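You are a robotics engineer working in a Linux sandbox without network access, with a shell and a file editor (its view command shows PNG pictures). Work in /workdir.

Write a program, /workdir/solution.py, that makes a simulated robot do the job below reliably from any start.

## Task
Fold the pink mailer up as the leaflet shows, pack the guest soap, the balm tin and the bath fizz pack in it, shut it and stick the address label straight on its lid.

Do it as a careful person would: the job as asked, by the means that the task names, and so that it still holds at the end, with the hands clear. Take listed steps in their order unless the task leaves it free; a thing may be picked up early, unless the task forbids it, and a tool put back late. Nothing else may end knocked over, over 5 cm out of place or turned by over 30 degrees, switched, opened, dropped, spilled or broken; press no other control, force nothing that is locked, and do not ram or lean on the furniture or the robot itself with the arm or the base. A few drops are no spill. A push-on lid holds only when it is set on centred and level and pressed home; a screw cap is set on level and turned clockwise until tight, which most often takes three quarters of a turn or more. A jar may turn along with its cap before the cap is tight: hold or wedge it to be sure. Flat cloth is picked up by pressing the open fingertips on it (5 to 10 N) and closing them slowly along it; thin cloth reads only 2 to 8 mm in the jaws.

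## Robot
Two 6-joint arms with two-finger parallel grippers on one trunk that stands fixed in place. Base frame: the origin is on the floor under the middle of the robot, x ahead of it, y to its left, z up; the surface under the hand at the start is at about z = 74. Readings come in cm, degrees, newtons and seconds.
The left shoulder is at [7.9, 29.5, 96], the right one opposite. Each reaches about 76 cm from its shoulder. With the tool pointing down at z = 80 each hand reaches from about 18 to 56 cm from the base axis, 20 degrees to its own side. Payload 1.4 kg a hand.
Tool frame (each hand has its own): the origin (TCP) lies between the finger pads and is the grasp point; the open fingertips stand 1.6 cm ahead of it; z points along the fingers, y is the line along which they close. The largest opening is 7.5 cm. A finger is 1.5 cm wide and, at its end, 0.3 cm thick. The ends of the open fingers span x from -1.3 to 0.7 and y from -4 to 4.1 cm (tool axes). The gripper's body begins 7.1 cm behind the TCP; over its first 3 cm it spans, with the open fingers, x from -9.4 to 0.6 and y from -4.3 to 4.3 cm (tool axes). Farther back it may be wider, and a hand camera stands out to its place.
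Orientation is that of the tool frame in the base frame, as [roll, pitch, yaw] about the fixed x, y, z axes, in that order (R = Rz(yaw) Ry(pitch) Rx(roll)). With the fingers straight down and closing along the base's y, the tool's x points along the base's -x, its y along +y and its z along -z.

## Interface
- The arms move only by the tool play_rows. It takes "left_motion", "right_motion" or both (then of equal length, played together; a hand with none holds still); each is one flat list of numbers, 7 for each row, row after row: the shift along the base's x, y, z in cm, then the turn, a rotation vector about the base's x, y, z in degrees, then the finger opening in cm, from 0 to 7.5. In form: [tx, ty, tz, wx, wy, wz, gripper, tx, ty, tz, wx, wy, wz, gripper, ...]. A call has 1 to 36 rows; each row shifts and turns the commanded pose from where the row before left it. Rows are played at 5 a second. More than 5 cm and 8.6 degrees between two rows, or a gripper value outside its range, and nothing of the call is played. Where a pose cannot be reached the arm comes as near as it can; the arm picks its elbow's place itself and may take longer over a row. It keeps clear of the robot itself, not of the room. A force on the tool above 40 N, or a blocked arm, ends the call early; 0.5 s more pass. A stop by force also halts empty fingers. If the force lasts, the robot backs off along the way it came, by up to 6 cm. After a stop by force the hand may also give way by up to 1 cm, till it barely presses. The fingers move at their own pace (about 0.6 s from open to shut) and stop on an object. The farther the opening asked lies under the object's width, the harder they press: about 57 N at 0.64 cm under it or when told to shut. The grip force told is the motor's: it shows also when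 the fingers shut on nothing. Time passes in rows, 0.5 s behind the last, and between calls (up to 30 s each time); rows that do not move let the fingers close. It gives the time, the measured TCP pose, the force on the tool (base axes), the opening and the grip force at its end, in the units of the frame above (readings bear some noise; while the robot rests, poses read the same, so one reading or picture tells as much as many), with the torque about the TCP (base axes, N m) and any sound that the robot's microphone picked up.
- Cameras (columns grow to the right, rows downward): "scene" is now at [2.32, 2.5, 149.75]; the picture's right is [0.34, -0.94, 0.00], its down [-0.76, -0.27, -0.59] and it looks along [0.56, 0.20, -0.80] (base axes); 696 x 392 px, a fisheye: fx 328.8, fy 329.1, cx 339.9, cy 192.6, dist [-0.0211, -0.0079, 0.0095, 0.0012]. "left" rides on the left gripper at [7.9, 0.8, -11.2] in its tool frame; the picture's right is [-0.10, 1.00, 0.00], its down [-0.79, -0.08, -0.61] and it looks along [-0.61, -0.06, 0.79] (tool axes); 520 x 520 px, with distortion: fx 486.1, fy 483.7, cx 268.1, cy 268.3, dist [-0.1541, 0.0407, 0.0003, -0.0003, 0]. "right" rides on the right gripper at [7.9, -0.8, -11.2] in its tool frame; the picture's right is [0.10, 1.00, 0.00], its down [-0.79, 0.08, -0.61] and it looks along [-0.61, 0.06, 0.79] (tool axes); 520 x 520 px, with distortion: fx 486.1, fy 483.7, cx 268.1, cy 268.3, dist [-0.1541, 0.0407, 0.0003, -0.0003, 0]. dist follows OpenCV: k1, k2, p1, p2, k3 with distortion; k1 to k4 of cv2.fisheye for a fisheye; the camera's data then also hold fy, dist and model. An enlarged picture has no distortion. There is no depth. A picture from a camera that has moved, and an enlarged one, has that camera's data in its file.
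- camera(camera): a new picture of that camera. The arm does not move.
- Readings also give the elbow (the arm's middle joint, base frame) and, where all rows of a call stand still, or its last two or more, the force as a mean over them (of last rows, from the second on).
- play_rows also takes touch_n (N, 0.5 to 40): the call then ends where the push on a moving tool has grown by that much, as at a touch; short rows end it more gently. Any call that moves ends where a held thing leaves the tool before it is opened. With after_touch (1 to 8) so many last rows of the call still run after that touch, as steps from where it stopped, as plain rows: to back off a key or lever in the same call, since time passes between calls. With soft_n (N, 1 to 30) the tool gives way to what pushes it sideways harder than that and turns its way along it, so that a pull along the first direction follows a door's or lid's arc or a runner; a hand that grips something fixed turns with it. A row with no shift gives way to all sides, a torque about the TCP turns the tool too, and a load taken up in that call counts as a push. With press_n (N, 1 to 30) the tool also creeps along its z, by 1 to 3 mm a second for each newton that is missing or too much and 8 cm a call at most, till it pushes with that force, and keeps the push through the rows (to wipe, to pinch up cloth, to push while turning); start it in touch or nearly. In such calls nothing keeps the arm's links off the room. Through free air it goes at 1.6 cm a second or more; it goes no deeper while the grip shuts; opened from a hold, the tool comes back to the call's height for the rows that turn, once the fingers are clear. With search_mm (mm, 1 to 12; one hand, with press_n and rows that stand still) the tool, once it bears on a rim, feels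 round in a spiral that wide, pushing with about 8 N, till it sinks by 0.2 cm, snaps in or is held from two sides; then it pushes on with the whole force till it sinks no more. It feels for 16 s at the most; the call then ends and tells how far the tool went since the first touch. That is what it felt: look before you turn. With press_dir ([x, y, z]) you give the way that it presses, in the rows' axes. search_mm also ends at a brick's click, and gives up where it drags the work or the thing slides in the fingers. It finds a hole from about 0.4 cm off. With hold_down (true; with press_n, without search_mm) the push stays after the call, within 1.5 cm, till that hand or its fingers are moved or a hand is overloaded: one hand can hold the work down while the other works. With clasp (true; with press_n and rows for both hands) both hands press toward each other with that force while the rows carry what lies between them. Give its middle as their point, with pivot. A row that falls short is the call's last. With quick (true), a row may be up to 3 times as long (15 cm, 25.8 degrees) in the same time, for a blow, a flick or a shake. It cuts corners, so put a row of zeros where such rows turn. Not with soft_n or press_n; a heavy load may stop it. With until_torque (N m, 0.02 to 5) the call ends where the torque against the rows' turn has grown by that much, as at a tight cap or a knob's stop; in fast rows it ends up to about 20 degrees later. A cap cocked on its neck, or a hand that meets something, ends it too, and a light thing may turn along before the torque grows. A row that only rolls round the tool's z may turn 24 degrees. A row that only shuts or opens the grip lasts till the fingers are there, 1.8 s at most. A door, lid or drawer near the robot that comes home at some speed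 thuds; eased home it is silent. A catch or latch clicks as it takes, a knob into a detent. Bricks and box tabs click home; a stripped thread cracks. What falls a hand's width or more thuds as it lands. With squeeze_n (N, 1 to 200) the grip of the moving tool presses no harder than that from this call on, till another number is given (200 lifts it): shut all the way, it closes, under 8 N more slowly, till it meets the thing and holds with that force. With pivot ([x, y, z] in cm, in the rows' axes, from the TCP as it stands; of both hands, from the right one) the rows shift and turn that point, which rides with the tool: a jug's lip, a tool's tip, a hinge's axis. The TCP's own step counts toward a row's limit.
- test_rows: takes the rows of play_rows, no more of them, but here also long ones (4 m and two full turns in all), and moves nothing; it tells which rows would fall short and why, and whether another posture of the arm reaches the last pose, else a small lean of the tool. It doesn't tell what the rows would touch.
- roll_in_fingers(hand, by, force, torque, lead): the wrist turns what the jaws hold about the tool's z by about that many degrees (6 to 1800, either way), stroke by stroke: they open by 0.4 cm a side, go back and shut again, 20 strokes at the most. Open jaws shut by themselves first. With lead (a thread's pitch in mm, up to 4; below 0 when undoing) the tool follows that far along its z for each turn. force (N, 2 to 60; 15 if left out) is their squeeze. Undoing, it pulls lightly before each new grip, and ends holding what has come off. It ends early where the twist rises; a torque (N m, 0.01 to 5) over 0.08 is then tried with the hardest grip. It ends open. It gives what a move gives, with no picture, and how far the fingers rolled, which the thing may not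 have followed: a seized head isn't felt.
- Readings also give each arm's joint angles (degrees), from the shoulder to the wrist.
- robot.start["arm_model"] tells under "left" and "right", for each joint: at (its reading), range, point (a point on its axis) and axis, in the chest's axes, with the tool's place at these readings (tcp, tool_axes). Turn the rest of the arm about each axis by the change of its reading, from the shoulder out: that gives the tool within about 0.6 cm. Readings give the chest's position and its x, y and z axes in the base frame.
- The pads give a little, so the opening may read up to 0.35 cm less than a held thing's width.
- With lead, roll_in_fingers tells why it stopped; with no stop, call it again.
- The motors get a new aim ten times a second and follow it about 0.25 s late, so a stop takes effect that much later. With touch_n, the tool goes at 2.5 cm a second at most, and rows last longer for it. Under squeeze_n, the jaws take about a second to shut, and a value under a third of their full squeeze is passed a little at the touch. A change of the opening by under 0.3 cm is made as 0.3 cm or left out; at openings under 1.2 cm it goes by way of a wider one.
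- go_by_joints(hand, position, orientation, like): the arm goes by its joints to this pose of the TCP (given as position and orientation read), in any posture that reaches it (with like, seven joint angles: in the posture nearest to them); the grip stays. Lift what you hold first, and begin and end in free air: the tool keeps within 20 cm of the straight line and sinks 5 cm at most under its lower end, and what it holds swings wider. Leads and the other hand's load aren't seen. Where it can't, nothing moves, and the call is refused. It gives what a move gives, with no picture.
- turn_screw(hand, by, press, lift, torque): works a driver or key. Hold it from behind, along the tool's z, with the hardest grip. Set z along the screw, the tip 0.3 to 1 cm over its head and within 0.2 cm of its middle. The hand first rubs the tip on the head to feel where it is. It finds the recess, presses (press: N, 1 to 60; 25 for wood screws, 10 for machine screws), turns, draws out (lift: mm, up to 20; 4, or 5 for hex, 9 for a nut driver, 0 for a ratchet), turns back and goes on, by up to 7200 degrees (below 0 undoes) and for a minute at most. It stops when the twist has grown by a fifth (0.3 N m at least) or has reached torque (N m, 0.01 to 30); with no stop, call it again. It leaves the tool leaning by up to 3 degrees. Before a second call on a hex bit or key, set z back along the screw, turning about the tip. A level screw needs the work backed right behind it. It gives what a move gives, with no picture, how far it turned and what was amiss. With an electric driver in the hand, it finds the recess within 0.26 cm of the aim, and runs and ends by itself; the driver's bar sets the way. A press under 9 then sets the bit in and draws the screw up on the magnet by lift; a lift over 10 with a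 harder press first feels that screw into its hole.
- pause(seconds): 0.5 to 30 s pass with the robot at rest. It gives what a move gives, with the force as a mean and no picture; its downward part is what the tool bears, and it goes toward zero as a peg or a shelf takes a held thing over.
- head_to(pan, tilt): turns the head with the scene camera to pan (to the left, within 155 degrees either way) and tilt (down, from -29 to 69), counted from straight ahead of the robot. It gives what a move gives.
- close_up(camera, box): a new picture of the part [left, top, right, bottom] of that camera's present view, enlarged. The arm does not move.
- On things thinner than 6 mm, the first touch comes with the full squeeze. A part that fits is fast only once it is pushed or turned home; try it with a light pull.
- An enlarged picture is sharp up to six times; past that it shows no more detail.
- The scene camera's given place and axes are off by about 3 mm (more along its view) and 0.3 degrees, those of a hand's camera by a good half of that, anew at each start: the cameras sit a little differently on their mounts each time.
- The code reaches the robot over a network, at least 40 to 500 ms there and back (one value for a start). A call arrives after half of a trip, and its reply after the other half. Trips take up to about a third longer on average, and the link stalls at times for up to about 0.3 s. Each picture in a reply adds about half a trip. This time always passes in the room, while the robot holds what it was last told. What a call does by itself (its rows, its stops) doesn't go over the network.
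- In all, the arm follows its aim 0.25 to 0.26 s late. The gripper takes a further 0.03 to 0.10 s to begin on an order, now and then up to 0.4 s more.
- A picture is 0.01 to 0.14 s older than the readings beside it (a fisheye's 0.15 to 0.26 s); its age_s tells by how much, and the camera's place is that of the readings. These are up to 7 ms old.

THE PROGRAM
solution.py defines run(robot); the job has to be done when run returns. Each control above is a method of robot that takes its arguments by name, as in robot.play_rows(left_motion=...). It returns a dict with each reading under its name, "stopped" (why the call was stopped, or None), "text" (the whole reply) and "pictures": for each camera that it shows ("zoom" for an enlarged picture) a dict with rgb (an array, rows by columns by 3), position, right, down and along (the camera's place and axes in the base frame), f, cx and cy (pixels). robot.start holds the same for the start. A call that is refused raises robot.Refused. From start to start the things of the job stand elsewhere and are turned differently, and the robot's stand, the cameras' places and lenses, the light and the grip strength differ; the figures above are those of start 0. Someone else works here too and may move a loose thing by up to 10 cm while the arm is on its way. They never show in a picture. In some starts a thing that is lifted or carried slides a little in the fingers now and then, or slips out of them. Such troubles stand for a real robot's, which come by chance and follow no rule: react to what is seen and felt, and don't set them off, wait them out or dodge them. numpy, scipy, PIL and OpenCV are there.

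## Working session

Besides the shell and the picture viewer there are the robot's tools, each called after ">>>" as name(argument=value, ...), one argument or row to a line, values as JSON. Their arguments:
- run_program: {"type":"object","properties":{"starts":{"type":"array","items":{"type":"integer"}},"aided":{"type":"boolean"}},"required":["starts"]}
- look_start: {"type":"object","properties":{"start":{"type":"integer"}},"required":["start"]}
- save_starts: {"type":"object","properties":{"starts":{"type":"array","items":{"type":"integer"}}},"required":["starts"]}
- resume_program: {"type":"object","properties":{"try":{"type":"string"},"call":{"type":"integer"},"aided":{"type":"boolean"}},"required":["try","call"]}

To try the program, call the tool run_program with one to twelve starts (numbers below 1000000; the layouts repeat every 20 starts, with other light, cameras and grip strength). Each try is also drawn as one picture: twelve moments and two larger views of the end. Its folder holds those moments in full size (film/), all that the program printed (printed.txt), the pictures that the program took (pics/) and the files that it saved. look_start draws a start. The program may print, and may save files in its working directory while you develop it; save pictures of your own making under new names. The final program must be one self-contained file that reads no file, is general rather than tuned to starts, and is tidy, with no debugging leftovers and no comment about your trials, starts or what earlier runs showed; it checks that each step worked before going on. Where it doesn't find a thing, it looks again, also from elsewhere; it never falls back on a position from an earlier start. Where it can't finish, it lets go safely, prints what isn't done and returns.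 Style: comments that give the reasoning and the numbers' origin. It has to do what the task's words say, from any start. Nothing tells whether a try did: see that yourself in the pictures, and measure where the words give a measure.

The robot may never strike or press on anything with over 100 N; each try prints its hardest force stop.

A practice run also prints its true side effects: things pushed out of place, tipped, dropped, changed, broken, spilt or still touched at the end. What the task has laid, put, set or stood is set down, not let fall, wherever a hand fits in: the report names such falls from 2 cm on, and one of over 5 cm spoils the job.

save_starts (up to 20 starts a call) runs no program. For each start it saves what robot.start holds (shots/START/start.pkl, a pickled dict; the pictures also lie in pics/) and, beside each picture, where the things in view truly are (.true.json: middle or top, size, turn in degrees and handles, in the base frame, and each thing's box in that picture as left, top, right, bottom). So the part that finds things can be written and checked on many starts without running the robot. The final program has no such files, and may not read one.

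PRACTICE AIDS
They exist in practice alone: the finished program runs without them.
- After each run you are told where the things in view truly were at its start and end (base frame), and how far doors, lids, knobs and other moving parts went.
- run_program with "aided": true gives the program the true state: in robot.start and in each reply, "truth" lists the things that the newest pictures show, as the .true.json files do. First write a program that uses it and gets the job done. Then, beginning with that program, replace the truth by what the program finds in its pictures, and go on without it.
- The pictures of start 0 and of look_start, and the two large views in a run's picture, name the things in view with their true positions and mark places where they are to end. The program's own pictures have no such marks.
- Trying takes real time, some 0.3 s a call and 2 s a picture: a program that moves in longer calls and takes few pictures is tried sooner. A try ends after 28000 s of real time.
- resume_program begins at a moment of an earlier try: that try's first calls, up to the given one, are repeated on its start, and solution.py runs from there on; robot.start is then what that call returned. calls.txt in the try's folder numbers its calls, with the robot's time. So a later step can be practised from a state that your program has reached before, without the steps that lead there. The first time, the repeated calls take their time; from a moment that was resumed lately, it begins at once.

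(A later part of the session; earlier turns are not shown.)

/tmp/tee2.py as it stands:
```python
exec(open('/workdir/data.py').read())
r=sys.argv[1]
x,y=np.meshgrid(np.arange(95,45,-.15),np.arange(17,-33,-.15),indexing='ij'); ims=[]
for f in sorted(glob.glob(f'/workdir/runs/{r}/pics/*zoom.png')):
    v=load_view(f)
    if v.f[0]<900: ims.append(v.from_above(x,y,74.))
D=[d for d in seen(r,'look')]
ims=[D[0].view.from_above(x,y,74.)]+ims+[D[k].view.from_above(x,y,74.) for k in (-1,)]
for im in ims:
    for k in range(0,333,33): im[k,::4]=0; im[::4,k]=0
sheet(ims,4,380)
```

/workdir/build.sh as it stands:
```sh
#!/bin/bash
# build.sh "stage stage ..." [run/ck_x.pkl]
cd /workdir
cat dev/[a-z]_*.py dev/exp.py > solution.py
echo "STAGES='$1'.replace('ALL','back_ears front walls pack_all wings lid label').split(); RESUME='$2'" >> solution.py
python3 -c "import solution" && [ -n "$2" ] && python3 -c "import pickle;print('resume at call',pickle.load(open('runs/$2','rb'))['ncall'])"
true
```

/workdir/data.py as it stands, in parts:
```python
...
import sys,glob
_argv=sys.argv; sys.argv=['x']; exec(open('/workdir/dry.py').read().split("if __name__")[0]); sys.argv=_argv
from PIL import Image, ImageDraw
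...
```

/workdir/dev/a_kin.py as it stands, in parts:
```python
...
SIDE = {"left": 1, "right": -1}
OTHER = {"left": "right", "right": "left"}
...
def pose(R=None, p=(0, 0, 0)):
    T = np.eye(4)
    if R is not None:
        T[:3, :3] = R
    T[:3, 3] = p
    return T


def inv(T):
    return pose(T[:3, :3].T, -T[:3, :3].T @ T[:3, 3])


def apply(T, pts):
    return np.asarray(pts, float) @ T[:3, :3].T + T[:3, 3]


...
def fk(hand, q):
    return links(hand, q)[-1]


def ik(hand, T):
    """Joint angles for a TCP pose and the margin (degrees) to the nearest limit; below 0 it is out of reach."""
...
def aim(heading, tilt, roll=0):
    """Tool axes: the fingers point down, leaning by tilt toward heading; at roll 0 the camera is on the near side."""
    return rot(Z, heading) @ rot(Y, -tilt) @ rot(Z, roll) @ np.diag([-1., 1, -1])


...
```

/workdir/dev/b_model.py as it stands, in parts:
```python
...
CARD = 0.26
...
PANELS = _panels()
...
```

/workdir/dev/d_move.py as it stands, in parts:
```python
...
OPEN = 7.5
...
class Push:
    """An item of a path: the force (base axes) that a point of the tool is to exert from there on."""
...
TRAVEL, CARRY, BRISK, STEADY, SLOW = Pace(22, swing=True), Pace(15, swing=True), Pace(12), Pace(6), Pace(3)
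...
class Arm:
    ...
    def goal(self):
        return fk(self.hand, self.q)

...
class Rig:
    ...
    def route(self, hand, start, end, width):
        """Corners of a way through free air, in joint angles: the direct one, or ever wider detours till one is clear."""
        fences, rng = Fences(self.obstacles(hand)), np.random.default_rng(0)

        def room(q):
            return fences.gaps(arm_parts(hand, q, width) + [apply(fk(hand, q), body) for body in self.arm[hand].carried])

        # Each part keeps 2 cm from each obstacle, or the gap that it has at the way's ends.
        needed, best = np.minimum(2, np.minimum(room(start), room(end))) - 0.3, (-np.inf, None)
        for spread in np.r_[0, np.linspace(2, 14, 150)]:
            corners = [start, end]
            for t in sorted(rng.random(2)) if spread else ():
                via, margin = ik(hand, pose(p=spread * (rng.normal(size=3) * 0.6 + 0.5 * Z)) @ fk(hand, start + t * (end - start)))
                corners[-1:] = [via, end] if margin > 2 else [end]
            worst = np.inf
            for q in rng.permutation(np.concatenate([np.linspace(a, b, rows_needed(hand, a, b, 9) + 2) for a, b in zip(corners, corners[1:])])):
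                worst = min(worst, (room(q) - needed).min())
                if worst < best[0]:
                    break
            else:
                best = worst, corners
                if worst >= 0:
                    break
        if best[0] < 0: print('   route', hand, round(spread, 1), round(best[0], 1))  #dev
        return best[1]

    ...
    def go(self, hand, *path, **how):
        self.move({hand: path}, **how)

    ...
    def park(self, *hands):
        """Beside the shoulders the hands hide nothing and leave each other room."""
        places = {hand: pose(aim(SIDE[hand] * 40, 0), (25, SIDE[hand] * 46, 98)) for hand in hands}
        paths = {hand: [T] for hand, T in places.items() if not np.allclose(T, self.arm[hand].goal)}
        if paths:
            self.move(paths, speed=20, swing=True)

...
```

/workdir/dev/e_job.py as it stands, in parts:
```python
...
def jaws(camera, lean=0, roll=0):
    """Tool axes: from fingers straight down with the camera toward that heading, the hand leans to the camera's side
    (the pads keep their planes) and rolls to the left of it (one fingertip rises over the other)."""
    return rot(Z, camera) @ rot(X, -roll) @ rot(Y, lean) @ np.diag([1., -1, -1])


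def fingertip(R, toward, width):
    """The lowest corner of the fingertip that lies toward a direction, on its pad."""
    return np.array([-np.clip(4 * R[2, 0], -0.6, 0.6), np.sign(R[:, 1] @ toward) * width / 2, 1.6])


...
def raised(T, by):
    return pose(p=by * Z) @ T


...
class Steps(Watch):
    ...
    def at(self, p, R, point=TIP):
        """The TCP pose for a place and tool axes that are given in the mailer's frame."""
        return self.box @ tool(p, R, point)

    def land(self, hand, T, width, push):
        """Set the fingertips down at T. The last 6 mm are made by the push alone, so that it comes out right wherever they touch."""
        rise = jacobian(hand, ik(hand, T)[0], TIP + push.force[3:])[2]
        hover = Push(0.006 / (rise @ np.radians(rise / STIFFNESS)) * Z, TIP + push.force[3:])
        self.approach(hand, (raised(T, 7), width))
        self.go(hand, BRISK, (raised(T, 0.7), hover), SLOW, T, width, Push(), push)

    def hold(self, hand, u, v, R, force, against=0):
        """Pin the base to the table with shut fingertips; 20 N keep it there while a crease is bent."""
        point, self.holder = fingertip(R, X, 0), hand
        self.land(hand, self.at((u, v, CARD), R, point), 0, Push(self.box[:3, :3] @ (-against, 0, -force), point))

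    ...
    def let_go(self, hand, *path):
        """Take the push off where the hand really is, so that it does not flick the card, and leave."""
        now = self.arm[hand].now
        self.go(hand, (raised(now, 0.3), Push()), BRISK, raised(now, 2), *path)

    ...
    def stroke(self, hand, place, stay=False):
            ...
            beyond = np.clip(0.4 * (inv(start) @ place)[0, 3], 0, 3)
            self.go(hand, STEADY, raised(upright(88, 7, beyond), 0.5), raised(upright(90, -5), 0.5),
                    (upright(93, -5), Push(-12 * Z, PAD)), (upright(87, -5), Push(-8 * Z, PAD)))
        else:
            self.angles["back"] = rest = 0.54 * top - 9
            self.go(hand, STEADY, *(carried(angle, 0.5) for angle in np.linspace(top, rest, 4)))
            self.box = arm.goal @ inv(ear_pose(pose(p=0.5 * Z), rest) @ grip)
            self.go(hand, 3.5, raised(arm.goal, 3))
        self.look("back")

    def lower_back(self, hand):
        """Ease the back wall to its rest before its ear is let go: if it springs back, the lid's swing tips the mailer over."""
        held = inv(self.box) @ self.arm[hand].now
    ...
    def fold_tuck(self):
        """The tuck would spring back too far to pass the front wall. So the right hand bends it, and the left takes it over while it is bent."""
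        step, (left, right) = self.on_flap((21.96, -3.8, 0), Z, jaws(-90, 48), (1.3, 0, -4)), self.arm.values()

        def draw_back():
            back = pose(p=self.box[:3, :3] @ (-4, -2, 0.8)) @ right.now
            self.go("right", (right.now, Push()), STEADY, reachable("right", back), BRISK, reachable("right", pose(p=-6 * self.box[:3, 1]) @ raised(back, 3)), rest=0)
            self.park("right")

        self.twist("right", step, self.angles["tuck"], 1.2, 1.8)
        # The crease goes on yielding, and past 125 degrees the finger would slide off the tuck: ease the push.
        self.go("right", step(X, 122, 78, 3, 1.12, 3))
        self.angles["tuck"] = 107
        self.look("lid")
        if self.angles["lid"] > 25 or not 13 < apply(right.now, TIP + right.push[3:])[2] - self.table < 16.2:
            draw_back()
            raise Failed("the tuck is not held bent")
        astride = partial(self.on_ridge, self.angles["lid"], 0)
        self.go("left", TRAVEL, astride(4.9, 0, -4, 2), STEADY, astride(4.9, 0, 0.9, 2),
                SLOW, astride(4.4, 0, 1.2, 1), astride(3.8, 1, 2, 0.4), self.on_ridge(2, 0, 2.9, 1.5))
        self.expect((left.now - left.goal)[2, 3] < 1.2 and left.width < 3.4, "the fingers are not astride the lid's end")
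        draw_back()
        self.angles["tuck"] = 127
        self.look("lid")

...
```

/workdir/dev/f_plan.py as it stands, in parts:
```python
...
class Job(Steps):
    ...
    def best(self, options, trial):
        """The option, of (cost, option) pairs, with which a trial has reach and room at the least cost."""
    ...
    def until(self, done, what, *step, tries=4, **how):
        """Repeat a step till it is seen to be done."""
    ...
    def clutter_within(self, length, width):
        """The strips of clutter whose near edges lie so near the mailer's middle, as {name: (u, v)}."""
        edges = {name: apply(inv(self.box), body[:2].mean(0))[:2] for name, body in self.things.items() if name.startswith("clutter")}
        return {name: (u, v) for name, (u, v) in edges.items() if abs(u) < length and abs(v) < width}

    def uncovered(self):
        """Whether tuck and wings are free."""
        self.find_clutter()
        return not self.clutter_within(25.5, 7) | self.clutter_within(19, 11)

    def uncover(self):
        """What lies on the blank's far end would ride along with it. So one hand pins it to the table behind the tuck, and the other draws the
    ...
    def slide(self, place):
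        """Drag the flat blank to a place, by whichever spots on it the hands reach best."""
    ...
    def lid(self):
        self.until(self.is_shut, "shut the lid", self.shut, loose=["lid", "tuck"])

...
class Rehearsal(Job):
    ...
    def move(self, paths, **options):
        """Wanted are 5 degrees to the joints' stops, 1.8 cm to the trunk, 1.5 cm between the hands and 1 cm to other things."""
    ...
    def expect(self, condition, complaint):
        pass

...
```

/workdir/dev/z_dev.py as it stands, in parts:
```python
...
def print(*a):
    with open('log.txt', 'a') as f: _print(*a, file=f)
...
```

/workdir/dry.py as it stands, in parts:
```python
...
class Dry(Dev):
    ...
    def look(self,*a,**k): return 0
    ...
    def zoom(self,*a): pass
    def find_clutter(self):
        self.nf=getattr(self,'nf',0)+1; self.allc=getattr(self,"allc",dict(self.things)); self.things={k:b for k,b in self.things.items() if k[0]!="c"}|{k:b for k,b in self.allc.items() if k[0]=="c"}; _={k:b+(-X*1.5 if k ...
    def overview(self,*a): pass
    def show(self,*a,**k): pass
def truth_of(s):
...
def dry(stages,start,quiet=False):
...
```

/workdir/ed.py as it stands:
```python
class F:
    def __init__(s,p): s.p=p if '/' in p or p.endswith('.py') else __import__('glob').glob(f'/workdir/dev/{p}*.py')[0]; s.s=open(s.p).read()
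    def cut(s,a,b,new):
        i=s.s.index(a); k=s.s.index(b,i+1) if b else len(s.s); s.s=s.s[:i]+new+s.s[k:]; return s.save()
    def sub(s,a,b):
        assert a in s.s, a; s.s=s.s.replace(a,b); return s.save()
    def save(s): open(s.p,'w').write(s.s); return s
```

```bash
cd /workdir; ./S 120 | grep -v SEE | cut -c1-200; ./P 120_start22 43 75 | cut -c1-170
```

```text
#### 120_start21 <prepare 42> <back_ears 104 LBe89 RBe89> <front 172 B31 F79 LFe86 RFe88> 
 <walls 235 B87 F88> <pack_all 285> 
 <wings 335 Lw84 Rw85> 
  lid 90
 <lid 357 Lw89 Lid91 flap88> 
 <label 387>
#### 120_start22 <prepare 42> 
  Mishap while trying to pull the mailer free: could not draw the mailer out.
  Mishap while trying to pull the mailer free: could not draw the mailer out.
  Mishap while trying to pull the mailer free: could not draw the mailer out.
  <run_path>.Failed: could not pull the mailer free back_ears until

#### 120_start23 <prepare 42> <back_ears 113 LBe90 RBe89> <front 204 B39 F82 LFe84 RFe85> 
  Mishap while trying to roll the right wall: the side wall is not in the fingers.
  Mishap while trying to roll the right wall: the side wall is not in the fingers.
  Mishap while trying to roll the right wall: the side wall is not in the fingers.
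  Mishap while trying to roll the side walls: could not roll the right wall.
 <walls 339 B89 F89 LFe90 RFe90> <pack_all 387> <wings 437 Lw84 Rw84> 
  lid 90
 <lid 459 Lw89 Lid91 flap88> <label 486>
#### 120_start25 <prepare 42> <back_ears 103 LBe88 RBe88> <front 171 B33 F78 LFe88 RFe85> <walls 234 B88 F88 RFe90> 
  route left 14.0 -1.3
  route left 14.0 -0.5
 <pack_all 282> <wings 332 Lw84 Rw85> 
  lid 90
 <lid 356 Lw89 Lid91 flap88> <label 383>
#### 120_start31 
  left False 186 [-21.  19. 116.  30. -26. 108.]
 <prepare 42> <back_ears 85 LBe88 RBe90> <front 153 B32 F76 LFe90 RFe91> <walls 225 B88 F88> <pack_all 273> 
 <wings 323 Lw85 Rw85> 
  lid 90
 <lid 347 Lid91 flap88> 
 <label 374>
#### 120_start33 <prepare 42> <back_ears 130 LBe89 RBe88> <front 197 B32 F78 LFe85 RFe86> 
  !! 252 ['stopped in row 1 (left hand): the held thing left the tool; the commanded pose is now the measured one']
 <walls 262 B89 F89 LFe90> <pack_all 310> <wings 360 Lw85 Rw85> 
  lid 90
 <lid 384 Lid91 flap88> <label 411>
#### 120_start35 <prepare 42> <back_ears 104 LBe91 RBe88> 
 <front 186 B42 F77 LBe86 LFe88 RFe85> <walls 249 B89 F88 RFe90> 
  route left 14.0 -1.9
 <pack_all 299> 
 <wings 349 Lw84 Rw85> 
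  lid 90
 <lid 371 Lw89 Lid91 flap88> 
 <label 398>
#### 120_start37 <prepare 42> <back_ears 96 LBe94 RBe93> <front 163 B31 F76 LBe88 LFe88 RFe89> <walls 239 B88 F88> <pack_all 287> <wings 338 Lw84 Rw84> 
  Mishap while trying to shut the lid: the tuck is not held bent.
  lid 90
 <lid 373 Lw89 Lid91 flap88> <label 401>
#### 120_start38 <prepare 42> <back_ears 95 LBe89 RBe87> <front 172 B39 F75 LFe88 RFe86> <walls 249 B89 F88> <pack_all 297> 
 <wings 347 Lw85 Rw83> 
  lid 90
 <lid 368 Lid91 Rw89 flap88> <label 395>
#### 120_start39 <prepare 43> <back_ears 105 LBe92 RBe89> <front 172 B33 F78 LFe87 RFe86> <walls 246 B88 F88> <pack_all 296> <wings 346 Lw85 Rw85> 
  lid 90
 <lid 366 Lid91 flap88> <label 393>
44 r[29. -3.7 7.3] e[-0.2 0.3 0. ] f[-0.2 -0.5 0.4] w0.0/45
45 @ 055 box[ 0.2 -0. 0.2] -0/0
46 r[29.2 -3.7 0.5] e[0. 0.3 0.2] f[-0.1 -0.3 -7. ] w0.0/44 box[ 0.1 -0. 0.1] -0/0
47 l[-0.6 -0.6 7.4] e[-0.3 -0.1 -0.2] f[0.3 0.4 0.7] w2.0/0 box[ 0.1 -0. 0.2] -0/0
48 l[-0.4 -0.2 0.2] e[-0.1 -0.2 -0. ] f[ 0. 0.4 -6.1] w2.0/0 box[ 0.1 -0. 0.1] -0/0
49 l[-8. 0.3 0.3] e[0.7 0.3 0. ] f[-4. -1.5 -8.6] w2.0/0 box[-1.6 0.1 0.2] -0/0
50 l[-2.3 -0.5 8. ] e[ 0.7 -0.3 0.4] f[-0.6 -0.3 -1.4] w2.0/0 box[3.7 0. 0.2] -0/0
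51 l[-12.1 52.5 22.6] e[ 0.1 -0.1 0.2] f[-0.3 0.2 -0.8] w2.0/0
52 @ 065 box[ 0.2 -0. 0.2] -0/0
53 l[-0.9 -0.4 7.3] e[-0.4 0.1 -0.3] f[0.1 0.4 1. ] w2.0/0
54 l[-0.7 -0.2 0.3] e[-0.1 -0.2 -0. ] f[ 0.2 0.5 -5.7] w2.0/0 box[ 0.2 -0. 0.1] -0/0
55 l[-7. 0.2 0.3] e[0.6 0.3 0.1] f[-3.9 -1.3 -8.5] w2.0/0 box[ 0. -0.2 0.2] 1/0
56 l[-2.1 -0.7 8.1] e[ 0.6 -0.4 0.5] f[-0.4 -0.4 -1.6] w2.0/0 box[ 4.4 -0.2 0.2] 1/0
57 l[-11.5 52.2 22.6] e[-0.1 -0.3 0.2] f[-0.3 0.7 1. ] w2.0/0
58 @ 074 box[ 0.2 -0. 0.2] 0/0
59 l[-0.9 -0.7 7.4] e[-0.3 -0.1 -0.1] f[0.6 0.2 0.5] w2.0/0
60 l[-0.8 -0.2 0.2] e[-0.2 -0.2 -0. ] f[ 0.2 0.4 -5.8] w2.0/0 box[ 0.2 -0. 0.1] 0/0
61 l[-7.2 0.4 0.3] e[0.4 0.3 0. ] f[-3.7 -1. -8.1] w2.0/0 box[ 0.1 -0. 0.2] 0/0
62 l[-2.4 -0.6 8. ] e[ 0.6 -0.4 0.4] f[-0.6 0.1 -0.7] w2.0/0 box[ 4.5 -0.2 0.2] 0/0
63 l[-11.2 52.5 22.6] e[-0.1 -0.2 0.2] f[-0.2 0.3 0.3] w2.0/0
64 @ 082 box[ 0.2 -0.1 0.2] 0/0
65 l[-0.8 -0.7 7.4] e[-0.3 -0.1 -0.2] f[0.3 0.7 1.4] w2.0/0
66 l[-0.8 -0.2 0.2] e[-0.2 -0.2 -0. ] f[ 0.2 0.7 -5.1] w2.0/0 box[ 0.2 -0.1 0.1] 0/0
67 l[-7.2 0.3 0.3] e[0.4 0.2 0.1] f[-3.6 -0.7 -7.3] w2.0/0 box[ 0. -0.1 0.2] 0/0
68 l[-2.3 -0.8 8. ] e[ 0.7 -0.4 0.4] f[-0.4 -0.4 -1.8] w2.0/0 box[ 4.3 -0.2 0.2] 0/0
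69 l[-11.3 52.6 22.6] e[-0.1 -0.1 0.2] f[0. 0. 0.2] w2.0/0
70 @ 090 box[ 0.2 -0. 0.2] 0/0
71 l[-0.9 -0.7 7.4] e[-0.3 -0.1 -0.1] f[0.5 0.6 1.4] w2.0/0
72 l[-0.9 -0.4 0.2] e[-0.3 -0.3 -0. ] f[ 0.2 1. -4.9] w2.0/0 box[ 0.2 -0. 0.1] 0/0
73 l[-7.1 0.4 0.3] e[0.5 0.2 0. ] f[-3.9 -0.7 -7.4] w2.0/0 box[ 0.1 -0. 0.2] 0/0
74 l[-2.2 -0.7 8. ] e[ 0.6 -0.3 0.4] f[-0.7 0.1 -0.7] w2.0/0 box[ 4.4 -0.2 0.2] 0/0
75 l[-11.1 52.5 22.7] e[ 0. -0.2 0.3] f[-0.5 0.7 0.2] w2.0/0
```

```bash
cd /workdir && PYTHONPATH=. python3 - <<'E'
from ed import F
e=F('e_')
e.sub('''        """The hands press on spots ({hand: (u, v)}) of the flat blank and slide it toward goal. It clings to the table as much as to the
        fingertips, so it follows only 60% of their way; after 8 cm they would leave their panels."""
        starts = apply(self.box, [(*spot, CARD) for spot in spots.values()])''','''        """Both hands press on the flat blank and slide it toward goal. It clings to the table as much as to the fingertips,
        so it follows only 60% of their way; after 8 cm they would leave their panels."""
        starts = apply(self.box, [(*spot, CARD) for spot in spots])''')
e.sub('zip(spots, starts, apply(goal','zip(HANDS, starts, apply(goal')
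e.sub('''        self.move({hand: [(raised(self.arm[hand].now, 0.3), Push()), BRISK, raised(self.arm[hand].now, 7)] for hand in spots}, rest=0)
        self.park(*spots)''','''        self.move({hand: [(raised(arm.now, 0.3), Push()), BRISK, raised(arm.now, 7)] for hand, arm in self.arm.items()}, rest=0)
        self.park(*HANDS)''')
e.sub('    def flick(self','''    def lay_back(self, hand, heading, start, end, v):
        """Pinch a cloth at (start, v) and lay it back to (end, v), while the other hand keeps the blank from going along. So far out, the hand has to
        lean nearly flat."""
        s, other, R = SIDE[hand], OTHER[hand], aim(heading, 45)
        point = fingertip(R, X, 0)
        there = self.at((end, v, 3.5), aim(heading, 60), point)
        self.hold(other, 0, -5 * s, jaws(-100 * s, 36), 20)
        self.land(hand, self.at((start, v, 0.4), R, point), 7, Push(-6 * Z, point))
        self.go(hand, *range(6, -1, -1), 0, STEADY, (self.at((start + 1, v, 2), R, point), Push()), there, OPEN, OPEN, OPEN, raised(there, 8), rest=0)
        self.let_go(other, raised(self.arm[other].now, 7))
        self.park(*HANDS)
        self.look()

    def flick(self''')
f=F('f_')
f.sub("""({"left": a, "right": (b[0], -b[1])}, heading))
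""","""((a, (b[0], -b[1])), heading))
""")
f.cut('''    def uncover(self):''','''    def slide(self''','''    def uncover(self):
        """A cloth that lies on the blank's far end rides along with it for a while. So the blank is drawn up by the overlap and 7 cm more, and the
        cloth is then taken 6 cm behind its edge and laid back to where it lay."""
        def edge():
            u, v = np.transpose(list(self.clutter_within(45, 13).values()) or [(45, 0)])
            return np.array([u.min(), v[u < u.min() + 6].mean(), 0])

        home = apply(self.box, edge())
        self.slide(self.box @ pose(p=(edge()[0] - 34) * X))
        for _ in range(2):
            self.find_clutter()
            (u, v, _), end = edge(), apply(inv(self.box), home)[0]
            if end - u < 4:
                return
            for name in self.clutter_within(50, 16):
                del self.things[name]
            options = [(6 - depth + abs(heading) / 40, (hand, heading, u + depth, end + depth + 1, v))
                       for hand in HANDS for heading in (-20, -10, 10, 20) for depth in (3, 4, 5, 6)]
            self.lay_back(*self.best(options, lambda job, option: job.lay_back(*option)))

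''')
E
python3 - <<'E'
import re
s=open('/workdir/dry.py').read()
i=s.index('    def find_clutter'); k=s.index('    def overview')
s=s[:i]+'''    def find_clutter(self):
        self.nf=getattr(self,'nf',0)+1; self.allc=getattr(self,"allc",dict(self.things))
        self.things={k:b for k,b in self.things.items() if k[0]!="c"}|{k:b-X*7.5*(self.nf==2 and -20<b[0,1]<2) for k,b in self.allc.items() if k[0]=="c"}
'''+s[k:]
open('/workdir/dry.py','w').write(s)
E
DBG=1 python3 dry.py "survey back_ears" 2 2>&1 | tail -30 | cut -c1-250; ./P 120_start23 216 275 | sed -E 's/ box\[[^]]*\] -?[0-9]+\/-?0//' | cut -c1-150; ./Q 120_start37 "not held bent" 9 1
```

```text
   nominal back_ears 0.0 {'feeder:drag': 2.1, 'clutter:drag': 12.4}
   best back_ears 14.4 [((0, 14.5), (0, -14.5)), 115] {'feeder:drag': 2.1, 'clutter:drag': 12.4}
   best back_ears 3.1 ['right', 10, np.float64(30.5102784893407), np.float64(38.99999999999999), np.float64(-3.3810514973921846)] {'reach:lay_back': 0.8}
2 survey t=3 
   back_ears t=188 table=1.3[9]@20 stuff=0.0[9, 3]@5
216 l[5.4 8.1 4.2] e[ 0.3 -0.4 0.3] f[ 0.4 0.3 -1.4] w0.2/58 LBe=89
217 l[4.7 9.1 3.5] e[ 0.2 0.2 -0.1] f[-1.4 -0.1 2.2] w0.2/58 B=42
218 l[2.3 8.3 4.4] e[ 0.5 -0.1 0.6] f[ 3.1 -1.5 -13.7] w0.2/58 B=45
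   SEE 219 [-0.2 -0.1  0.3] back:45>38
219 @ 260
220 @ 261
221 r[ -0.6 -21.9 1.9] e[-0.5 0.1 -0.6] f[-4.6 -3.5 7.3] w0.0/42
222 l[3.2 9.4 4.3] e[0.5 0. 0.6] f[ 4.8 -2.2 -15.3] w0.2/58 LBe=79
223 r[ -0.2 -18.2 1.6] e[-0.1 0.1 -0.1] f[-2.4 -2.2 4. ] w0.0/42
224 l[3.5 8.5 4.3] e[ 0.9 -0.4 0.6] f[-4. 0.8 -3.9] w0.2/58 r[ -0. -17.4 1.9] e[0.1 0.6 0.2] f[-4.6 -3.6 6.7] w0.0/42 LBe=86
225 r[ 1.1 -16.4 3.4] e[1.2 0.9 1.2] f[-3.6 -2.8 3.9] w0.0/42
226 r[ 0.6 -13.7 6. ] e[0.7 0.7 0.8] f[-2.8 -2.8 2.8] w0.0/42
227 r[ 0.4 -10.5 8. ] e[0.5 0.9 0.9] f[-1. -1.4 0.4] w2.7/0
228 r[-0.2 -6.8 8.2] e[-0.1 1. 0.2] f[-1.7 -2.2 2.2] w4.7/0
229 r[-0.7 -4.7 6.1] e[-0.6 0.3 -0.3] f[ 0.2 -0.8 0.6] w5.0/0
230 r[ 0.3 -4.6 4.1] e[0.4 0.2 0.4] f[ 1. 1. -2.5] w4.3/0
231 r[ 0.3 -5.3 2.4] e[0.4 0.8 0.5] f[-0.2 -0.9 -0.9] w3.0/0 RFe=82
232 r[ 0.3 -6.2 2. ] e[ 0.4 -0. 0.2] f[ 0.4 0.4 -2.9] w3.0/0 RFe=67
233 r[-0.1 -8.1 2.1] e[-0. 0.4 0.2] f[ 1.5 0.1 -2.3] w0.1/0 F=90
234 r[ 0.5 -7.7 8.8] e[0.2 0.5 0.4] f[ 1. 0.1 -1.4] w0.1/0
235 r[-11.8 -46.2 22.8] e[0.1 0.1 0.4] f[-0.5 -0.7 -3.6] w0.1/0
236 @ 278
237 @ 279
238 r[ -1.9 -11.6 8.6] e[0.6 0.4 0.6] f[-0.7 -0.7 -0.1] w0.1/0 RFe=85
239 r[ -0.4 -22. 2.1] e[-0.3 0. -0.4] f[-1.2 -0.9 2.6] w0.1/0
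240 l[2.9 9.6 4.3] e[ 0.7 -0.1 0.6] f[ 3.3 -1.6 -13.6] w0.2/58 LBe=78
241 r[ -0.2 -18.2 1.4] e[-0.1 0.1 -0.3] f[-3.7 -3.1 5.6] w0.1/0
242 l[3. 8.8 4.4] e[ 0.8 -0.4 0.6] f[-4.1 1. -3.6] w0.2/58 r[ -0. -17.5 1.8] e[0.1 0.5 0.1] f[-3.6 -2.4 5.7] w0.1/0 LBe=86
243 r[ 0.5 -16.6 3.2] e[0.6 0.7 1. ] f[-1. -1. 2.] w0.1/0
244 r[ 0.4 -14.2 5.8] e[0.5 0.6 1. ] f[ 0.6 -0.1 -1.2] w0.1/0
245 r[ 0.2 -11.3 7.8] e[0.3 0.5 0.8] f[ 2.1 1.5 -2.7] w2.5/0
246 r[-0.2 -7.5 8.1] e[-0.1 0.9 0.2] f[ 0.3 -0.1 -0.7] w4.5/0
247 r[-0.7 -4.9 6.5] e[-0.6 0.3 -0.3] f[ 1.3 0.7 -1.8] w5.1/0
248 r[-0.6 -4.8 3.3] e[-0.5 -0.1 -0.7] f[-1.7 -1.6 3.2] w4.5/0 RFe=87
249 r[-0.5 -5.9 1.5] e[-0.4 0.3 -0.3] f[-0.4 -1.2 1.6] w2.9/0 RFe=91
250 r[-0.3 -8.4 1.9] e[-0.2 0.1 -0. ] f[ 2.7 0.6 -4. ] w0.2/29
251 r[ 0.3 -8.2 8.5] e[0.2 0.3 0.3] f[ 0.8 0.2 -1.6] w2.2/0 RFe=85
252 r[-12.8 -46. 22.7] e[-0.1 0.1 0.3] f[ 0. -0. -0.9] w2.2/0
253 @ 296
254 @ 297
255 r[ -0.5 -22. 2.1] e[-0.4 0. -0.4] f[-2.2 -1.7 4.3] w0.0/42
256 l[2.9 9.6 4.3] e[ 0.7 -0.1 0.6] f[ 3.7 -1.9 -14.2] w0.2/58 LBe=79
257 r[ -0.1 -18.3 1.5] e[-0. 0. -0.2] f[-1.2 -0.9 2. ] w0.0/43
258 l[3. 8.7 4.4] e[ 0.8 -0.4 0.6] f[-3. 0.7 -5.2] w0.2/58 r[ 0.2 -17.5 1.9] e[0.3 0.5 0.2] f[-3. -1.7 4. ] w0.0/43 LBe=87
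259 r[ 0.8 -16.6 3.3] e[0.9 0.7 1.1] f[-0.8 -0.6 1.2] w0.0/43
260 r[ 0.6 -14.3 5.6] e[0.7 0.5 0.7] f[ 1.4 1.3 -2.8] w0.0/43
261 r[ 0.3 -11.1 8.1] e[0.4 0.7 1. ] f[ 2.2 1.4 -3.4] w2.5/0
262 r[-0.3 -7.4 8.2] e[-0.2 1. 0.3] f[-1.7 -2.5 2.5] w4.5/0
263 r[-0.5 -4.7 6.6] e[-0.4 0.5 -0.2] f[-0.3 -1. 0.9] w5.2/0
264 r[-0.4 -4.8 3.5] e[-0.3 -0.1 -0.5] f[-1.4 -1.3 2.8] w4.5/0
265 r[-0.3 -5.9 1.4] e[-0.2 0.3 -0.4] f[-1.1 -1.2 2.7] w2.9/0 RFe=90
266 r[-0.1 -8.5 1.9] e[-0. 0. 0.] f[ 0.9 0.5 -1.3] w0.2/13 RFe=93
267 r[ 0.6 -8.2 8.5] e[0.3 0.3 0.2] f[-0.2 -0.1 -0.2] w2.2/0 RFe=85
268 r[-12.8 -45.9 22.7] e[-0.1 0.2 0.3] f[-0.3 -0.5 -1.4] w2.2/0
269 @ 313
270 l[4.1 8.6 9.5] e[ 0.5 -0.2 0.4] f[-0.1 -0.1 -0.6] w2.2/0 B=40
271 l[-17.5 45.8 22.6] e[-0. -0.1 0.2] f[-0.3 0.3 0.5] w2.2/0
   SEE 272 [-0.2 -0.  -0.2] right top:0>-5
272 @ 316
273 l[5.6 8.4 8.2] e[ 0. -0.1 -0. ] f[ 0.1 0. -0.4] w3.4/0
274 @ 318
275 l[5.6 8.2 4.1] e[ 0.3 -0.2 0.2] f[ 0. 0.1 -2. ] w3.4/0
--- 120_start37 351   B~91 F~90
342 r[ 3. -4.1 16.5] e[ 0.1 -0.3 0.1] f[ 2. 1.2 -4.3] w3.1/2 tuck
343 r[ 3.9 -4. 16.4] e[ 0.5 -0.2 1.5] f[ 0.1 0.1 -5.5] w3.1/4 Lid=5 tuck flap=77
344 r[ 3.8 -4. 16.2] e[ 0.5 -0.2 1.3] f[ 0.2 -0.1 -6.4] w3.1/3 tuck
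345 r[ 3.8 -3.9 16.1] e[ 0.5 -0.1 1.2] f[ 0.4 -0.1 -6.8] w3.1/3 tuck flap=80
346 r[ 3.8 -3.9 16.1] e[ 0.5 -0.1 1.2] f[ 0.4 -0.1 -6.8] w3.1/4 tuck
347 r[ 3.8 -3.9 16. ] e[ 0.5 -0.1 1.2] f[ 0.4 -0.1 -6.8] w3.1/3
348 r[ 3.9 -4. 16.3] e[ 0.5 -0.2 1.4] f[-0.1 0.1 -5.7] w3.1/3
   SEE 349 [-0.   0.2 -0.5] lid:5>-0 tuck:80>107
349 @ 397 tuck
350 r[ -1.7 -11.9 18.9] e[ 0.3 -0.2 0.3] f[-1.3 -0.5 -0.5] w3.0/0 tuck flap=46
351 r[-23.7 -49.6 22.4] e[ 0. -0.1 0.1] f[ 0. 0.3 -0.1] w3.0/0 tuck
352 @ 400 tuck
```

```bash
cd /workdir && PYTHONPATH=. python3 - <<'E'
from ed import F
e=F('e_')
e.sub('''        self.look("back")

    def lower_back''','''        self.look("back")
        self.expect(not stay or self.angles["back"] > 76, "the ear has turned in the fingers")

    def lower_back''')
e.sub('self.angles["tuck"], 1.2, 1.8)','self.angles["tuck"], 1.2, 2)')
F('f_').sub('self.shut, loose=["lid", "tuck"])','self.shut, loose=["lid", "tuck"], tries=6)')
F('d_move').sub('''        if best[0] < 0: print('   route', hand, round(spread, 1), round(best[0], 1))  #dev''','''        if best[0] < 0: G = np.array([room(q) - needed for q in np.concatenate([np.linspace(a, b, 20) for a, b in zip(best[1], best[1][1:])])]); k, i, j = np.unravel_index(G.argmin(), G.shape); print('   route', hand, round(best[0], 1), f'{k}/{len(G)} part {i}', (['trunk'] * 3 + ['table'] + list(PANELS) + list(self.things) + ['arm'] * 20)[j], needed[i, j].round(1), fk(hand, start)[:3, 3].round(), fk(hand, end)[:3, 3].round())  #dev''')
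E
grep -B3 -A2 route runs/120_start35/log.txt runs/120_start25/log.txt | sed -E 's/ (B|F|L[a-zA-Z]*|R[a-zA-Z]*)[=~]-?[0-9]+//g; s/runs.120_//' | cut -c1-170;  timeout 500 ./D ALL 15 5
```

```text
start35/log.txt-259 l[15.6 51. 1.6] e[-0. 0. -0.1] r[0 0 0] f[-1.1 -0.6 1.3] w7.5/0
start35/log.txt-260 l[15.6 50.9 1.5] e[-0.1 -0. -0.1] r[0 0 0] f[-1.8 -0.8 1.8] w6.4/7
start35/log.txt-261 l[15.7 50.9 5.2] e[ 0. -0. -0.5] r[0 0 0] f[-2.6 -1. 3.1] w6.4/7 box[-0.5 0.2 0.1] 0/0 soap[15.9 50.6 5.6]/0
start35/log.txt:   route left 14.0 -1.9
start35/log.txt-262 l[ 1.9 -1.9 7.6] e[-0.3 0.3 -0.6] r[0 1 0] f[-0.8 0.3 1.8] w6.4/14 box[-0.5 0.2 0.1] 0/0 soap[ 2.1 -1.9 8. ]/1
start35/log.txt-263 @ 304 box[-0.5 0.2 0.1] 0/0 soap[ 2.2 -1.9 8. ]/1
--
start25/log.txt-242 l[ 9.9 25.9 1.6] e[-0.2 -0. -0.1] r[0 0 0] f[ 1. 0.5 -2.6] w7.5/0 box[-0.4 0.1 0.1] -0/0
start25/log.txt-243 l[10. 26. 1.6] e[-0.2 0. -0.1] r[0 0 0] f[ 0.4 0.3 -1.7] w6.2/11
start25/log.txt-244 l[10.6 25.7 6. ] e[ 0.4 -0.1 0.4] r[ 0 -2 0] f[-0.7 0.2 -1. ] w6.2/11 box[-0.4 0.1 0.1] -0/0 soap[10.3 25.4 6.4]/1
start25/log.txt:   route left 14.0 -1.3
start25/log.txt-245 l[ 2. -1.7 8. ] e[-0.1 0.5 -0.2] r[0 0 0] f[-1.6 0.6 2.3] w6.2/11 box[-0.4 0.1 0.1] -0/0 soap[ 2. -1.8 8.4]/1
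start25/log.txt-246 @ 286 box[-0.4 0.1 0.1] -0/0 soap[ 2. -1.8 8.4]/1
--
start25/log.txt-257 l[24.9 31.8 2.5] e[0.2 0. 0.3] r[0 0 0] f[ 0.3 -0.2 -1.2] w7.3/0
start25/log.txt-258 l[24.8 31.8 2.4] e[0.1 0. 0.2] r[0 0 0] f[ 0.2 -0.2 -1. ] w3.9/10
start25/log.txt-259 l[24.3 31.7 5.6] e[-0.2 0.1 -0.6] r[0 1 0] f[-0.2 0.1 1. ] w3.8/12 box[-0.4 0. 0.1] -0/0 soap[ 3.1 -2.1 1.4]/0 fizz[24.1 31.8 5. ]/4
start25/log.txt:   route left 14.0 -0.5
start25/log.txt-260 l[-0.2 4. 7.5] e[-0.5 0.4 -0.6] r[ 1 1 -1] f[-0.6 0.5 2.1] w3.8/13 box[-0.4 0. 0.1] -0/0 soap[ 3.1 -2.1 1.4]/0 fizz[-0. 3.9 7.2]/6
start25/log.txt-261 @ 303 box[-0.4 0. 0.1] -0/0 soap[ 3.1 -2.1 1.4]/0 fizz[-0. 3.9 7.2]/6
15: route left -0.9 52/60 part 16 left wing 1.7 [55. 47. 81.] [42. -2. 83.] best wings 1.9 [(48.0, 3.0, 0), None] {reach: 0.0}
5: best front 1.4 [(38.0, -4.0, 0), right] {board: 0.2} best front 1.4 [(38.0, -4.0, 0), right] {board: 0.2} best walls 1.1 [(41.0, -2.0, 0), left] {board: 0.2} best pack_all 1.1 [0, 6, 0] {} route left -1.4 51/60 part 16 left wing 1.7 [62. 32. 81.] [40. 2. 83.] best wings 1.9 [(48.0, 3.0, 0), None] {reach: 0.0}
```

```bash
cd /workdir && PYTHONPATH=. python3 - <<'E'
from ed import F
m=F('d_move')
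m.cut('''        for spread in np.r_[0, np.linspace(2, 14, 150)]:''','''                corners[-1:] =''','''        for count in range(240):
            if count > 40 and count % 2 and len(best[1]) > 2:
                spread, stops = 4, best[1][1:-1]
            else:
                spread, stops = 2 + count / 16, [start + t * (end - start) for t in sorted(rng.random(2 if count else 0))]
            corners = [start, end]
            for stop in stops:
                via, margin = ik(hand, pose(p=spread * (rng.normal(size=3) * 0.6 + 0.4 * Z)) @ fk(hand, stop))
''')
m.sub('''the direct one, or ever wider detours till one is clear."""''','''the direct one, or else ever wider detours and variations of the best so far,
        till one is clear."""''')
E
timeout 500 ./D ALL 15 5 12 2; ./build.sh "back_ears" 120_start22/ck_x_v.pkl
```

```text
15: best wings 1.9 [(48.0, 3.0, 0), None] {reach: 0.0}
5: best front 1.4 [(38.0, -4.0, 0), right] {board: 0.2} best front 1.4 [(38.0, -4.0, 0), right] {board: 0.2} best walls 1.1 [(41.0, -2.0, 0), left] {board: 0.2} best pack_all 1.1 [0, 6, 0] {} best wings 1.9 [(48.0, 3.0, 0), None] {reach: 0.0}
2: best back_ears 14.4 [((0, 14.5), (0, -14.5)), 115] {feeder: 2.1, clutter: 12.4} best back_ears 3.1 [right, 10, np.float64(30.5), np.float64(38.9), np.float64(-3.3)] {reach: 0.8} best pack_all 1.2 [180, -6, 0] {} best wings 1.9 [(48.0, 3.0, 0), None] {reach: 0.0}
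12: best front 1.8 [(38.0, 8.0, 0), right] {} best front 1.8 [(38.0, 8.0, 0), right] {} best walls 2.2 [(41.0, 10.0, 0), left] {feeder: 0.0} best wings 1.9 [(48.0, 3.0, 0), None] {reach: 0.0}
resume at call 42
```

>>> resume_program(
  try="120_start22",
  call=42,
  aided=true,
)

```text
start 22: the program ran to its end; ended at 341 s after 95 calls; force stops 1, the hardest at 40 N; side effects: child tee was pushed out of place; picture: runs/121_start22/film.png
truly, at the start (base frame, cm): pink mailer middle [45.6, -5.5, 74.2], turned -87.0 degrees; guest soap middle [43.8, 33.9, 75.9], turned -94.0 degrees; pink mailer inside top [46.0, -5.5, 74.3], turned -87.0 degrees; balm tin middle [51.6, 33.3, 75.8], turned -94.0 degrees; bath fizz pack middle [59.4, 32.7, 76.0], turned -94.0 degrees; address label middle [48.0, -34.4, 81.5], turned -65.0 degrees; label feeder middle [51.4, -32.7, 77.7], turned -65.0 degrees; pink mailer right inner wall middle [46.6, -22.9, 74.2], turned to -0.0 degrees (shut 90.0, open 0.0); pink mailer right wall top middle [46.4, -20.0, 74.2], turned to -0.0 degrees (shut 90.0, open 0.0); pink mailer right front ear middle [38.1, -16.9, 74.2], turned to 0.0 degrees (shut 90.0, open 0.0); gift board middle [51.6, 33.3, 74.4], turned -94.0 degrees; pink mailer right outer wall middle [46.3, -17.0, 74.2], turned to 0.0 degrees (shut 90.0, open 0.0); pink mailer right back ear middle [54.4, -16.0, 74.2], turned to -0.0 degrees (shut 90.0, open 0.0)
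truly, at the end (base frame, cm): pink mailer middle [31.7, 0.6, 74.1], turned -91.0 degrees; guest soap middle [43.8, 33.9, 75.9], turned -94.0 degrees; pink mailer inside top [32.1, 0.6, 74.3], turned -91.0 degrees; address label middle [48.0, -34.4, 81.5], turned -65.0 degrees; label feeder middle [51.4, -32.7, 77.7], turned -65.0 degrees; pink mailer left inner wall middle [31.9, 18.0, 74.2], turned to 0.0 degrees (shut 90.0, open 0.0); gift board middle [51.6, 33.3, 74.4], turned -94.0 degrees; pink mailer right inner wall middle [31.4, -16.8, 74.2], turned to 0.0 degrees (shut 90.0, open 0.0); pink mailer left wall top middle [31.9, 15.1, 74.2], turned to -0.0 degrees (shut 90.0, open 0.0); pink mailer right wall top middle [31.5, -13.9, 74.2], turned to -0.0 degrees (shut 90.0, open 0.0); pink mailer left front ear middle [23.7, 11.7, 74.2], turned to 0.2 degrees (shut 90.0, open 0.0); pink mailer left outer wall middle [31.9, 12.1, 74.2], turned to 0.0 degrees (shut 90.0, open 0.0); pink mailer right outer wall middle [31.5, -10.9, 74.2], turned to 0.0 degrees (shut 90.0, open 0.0); pink mailer right front ear middle [23.4, -10.2, 74.2], turned to 0.2 degrees (shut 90.0, open 0.0); pink mailer left back ear middle [40.0, 9.0, 76.6], turned to 90.4 degrees (shut 90.0, open 0.0)
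truly, parts that move: pink mailer right inner wall turns from 90 (shut) to 0 (open) degrees: -0 at the start, -0.1 to -0 on the way, 0 at the end; pink mailer right wall top turns from 90 (shut) to 0 (open) degrees: -0 at the start, -0 to 0.1 on the way, -0 at the end; pink mailer right front ear turns from 90 (shut) to 0 (open) degrees: 0 at the start, 0 to 0.2 on the way, 0.2 at the end; pink mailer right outer wall turns from 90 (shut) to 0 (open) degrees: 0 at the start, 0 to 0.1 on the way, 0 at the end; pink mailer right back ear turns from 90 (shut) to 0 (open) degrees: -0 at the start, -0 to 172 on the way, 90 at the end; pink mailer front wall turns from 90 (shut) to 0 (open) degrees: 0.1 at the start, 0.1 to 0.2 on the way, 0.2 at the end; pink mailer left front ear turns from 90 (shut) to 0 (open) degrees: 0.3 at the start, 0.2 to 0.3 on the way, 0.2 at the end; pink mailer back wall turns from 90 (shut) to 0 (open) degrees: 0.3 at the start, 0 to 0.7 on the way, 0 at the end
```

```bash
cd /workdir && grep -vE '^[0-9]+ ' runs/121_start22/log.txt | cut -c1-200; ./P 121_start22 43 140 | grep -E "@|r\[[23][0-9]|!!" | cut -c1-150 | head -40; python3 /tmp/tee2.py 121_start22
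```

```text
   nominal back_ears 0.0 {'feeder': 1.5, 'clutter': 13.2}
   best back_ears 14.7 [((0, 14.5), (0, -14.5)), 115] {'feeder': 1.5, 'clutter': 13.2}
   best back_ears 2.2 ['right', 10, np.float64(29.26698722338415), np.float64(39.72039617117037), np.float64(-3.102870406235307)] {}
   !! 68 ['stopped in row 17 (left hand): the force on the tool passed its limit at 40 N (the readings are from after the stop); the commanded pose is now the measured one']
Mishap while trying to pull the mailer free: a move ended early: stopped in row 17 (left hand): the force on the tool passed its limit at 40 N (the readings are from after the stop); the commanded pos
   nominal back_ears 0.0 {'clutter': 4.8}
   best back_ears 4.8 [((0, 14.5), (0, -14.5)), 115] {'clutter': 4.8}
== back_ears done: call 136 t 337.0
45 @ 057 box[ 0.2 -0. 0.2] -0/0
52 @ 067 box[ 0.2 -0. 0.2] -0/0
54 @ 069 box[ 0.3 -0.1 0.2] -0/0
61 @ 079 box[ 0.3 -0. 0.2] 0/0
64 @ 083 box[ 0.3 -0.1 0.2] 0/0
66 r[29.2 -2.9 7.7] e[-0.5 0.1 -0.1] f[ 0.9 -0.2 -0.3] w7.0/0
67 r[29.2 -2.8 0.8] e[-0. 0.3 0.4] f[ 0.9 -0.2 -7.2] w7.0/0
   !! 68 ['stopped in row 17 (left hand): the force on the tool passed its limit at 40 N (the readings are from after the stop); the commanded pose is
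68 r[32.6 -1.3 1.3] e[ -7.4 1.8 -10.7] f[-22.5 -12.8 33.4] w0.9/58 box[ 2.4 -0.2 0.1] 4/0
71 r[32.6 -1.1 7.3] e[ 0. 0.1 -0.1] f[-1.4 -0.6 1.2] w2.9/0 box[ 2.8 -0.3 0.1] 3/0
75 @ 099 box[ 0.3 -0. 0.1] 0/0
78 @ 102 box[ 0.3 -0.1 0.1] 0/0
85 @ 111 box[ 0.3 -0. 0.2] 0/0
87 @ 114 box[ 0.3 -0.1 0.2] 0/0
94 @ 122 box[ 0.3 -0. 0.2] -0/0
96 @ 125 box[ 0.3 -0.1 0.2] -0/0
115 @ 146 box[ 0.4 -0.1 0.1] -0/0
117 @ 148 box[ 0.4 -0.1 0.1] -0/0
136 @ 170 box[ 0.3 -0.1 0.1] -0/0
```

View /workdir/pics/m.png

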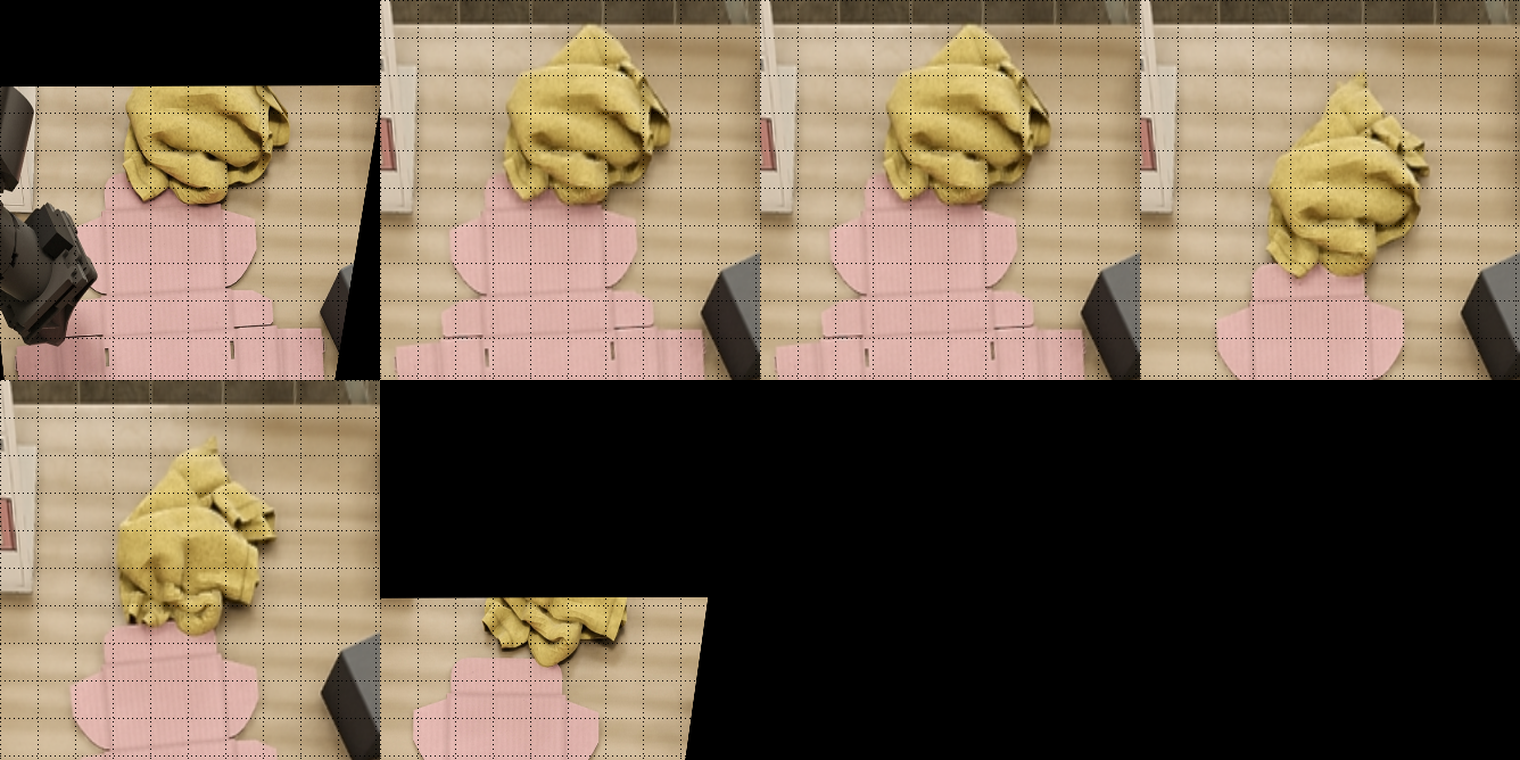

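```bash
cd /workdir && PYTHONPATH=. python3 - <<'E'
from ed import F
e=F('e_')
e.cut('    def lay_back(self','    def flick(self','''    def lay_back(self, hand, heading, start, end, v):
        """Pinch a cloth at (start, v), lift it and lay it back at (end, v), while the other hand keeps the blank from going along. So far out, the
        hand has to lean nearly flat."""
        def over(u, z, tilt):
            return self.at((u, v, z), aim(heading, tilt), point)

        s, other, point = SIDE[hand], OTHER[hand], fingertip(aim(heading, 42), X, 0)
        self.hold(other, 0, -5 * s, jaws(-100 * s, 36), 18)
        self.land(hand, over(start, 0.5, 42), 7, Push(-6 * Z, point))
        self.go(hand, *range(6, -1, -1), 0, STEADY, (over(start + 1, 6, 44), Push()), rest=0)
        self.go(hand, STEADY, (over(end, 6.5, 58), Push(2 * self.box[:3, 0])), (over(end, 3.5, 58), Push()), OPEN, OPEN, OPEN, over(end, 12, 58), rest=0)
        self.let_go(other, raised(self.arm[other].now, 7))
        self.park(*HANDS)
        self.look()

''')
f=F('f_')
f.cut('''    def uncovered(self):''','''    def slide(self''','''    def uncover(self):
        """A cloth that lies on the tuck would ride along with the blank. So the blank is drawn up only by the 4 cm that bring it within reach, and
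        the cloth is laid back, nearest fold first, till it is clear of the tuck's end (27 cm)."""
        def clear():
            self.find_clutter()
            return not self.clutter_within(27.8, 9)

        def fold():
            u, v = min(self.clutter_within(27.8, 9).values())
            for name in self.clutter_within(50, 16):
                del self.things[name]
            options = [((35 - end) / 2 + abs(heading) / 40, (hand, heading, u + 2.5, end, v))
                       for hand in HANDS for heading in (-20, -10, 10, 20) for end in range(31, 36)]
            self.lay_back(*self.best(options, lambda job, option: job.lay_back(*option)))

        if self.clutter_within(25.5, 7):
            self.slide(self.box @ pose(p=-4.5 * X))
            self.until(clear, "free the tuck", fold, tries=6)

''')
f.sub('''        self.until(self.uncovered, "pull the mailer free", self.uncover, tries=3)
''','''        self.uncover()
''')
E
sed -i 's/b-X\*7.5\*(self.nf==2 and -20<b\[0,1\]<2)/b+X*(-3.5 if self.nf==1 else 3)*(-20<b[0,1]<4)/' dry.py
DBG=1 python3 dry.py "survey back_ears" 2 2>&1 | tail -30 | cut -c1-250;  ./build.sh "back_ears find_clutter" 120_start22/ck_x_v.pkl
```

```text
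   nominal back_ears 0.0 {'feeder:drag': 2.1, 'clutter:drag': 12.4, 'clutter:park': 0.3}
   best back_ears 14.7 [((0, 14.5), (0, -14.5)), 115] {'feeder:drag': 2.1, 'clutter:drag': 12.4, 'clutter:park': 0.3}
Mishap while trying to free the tuck: there is no way to reach it.
2 survey t=3 
   back_ears t=156 cmd trunk=4.0[9]@20 stuff=0.3[9, 3]@6
resume at call 42
```

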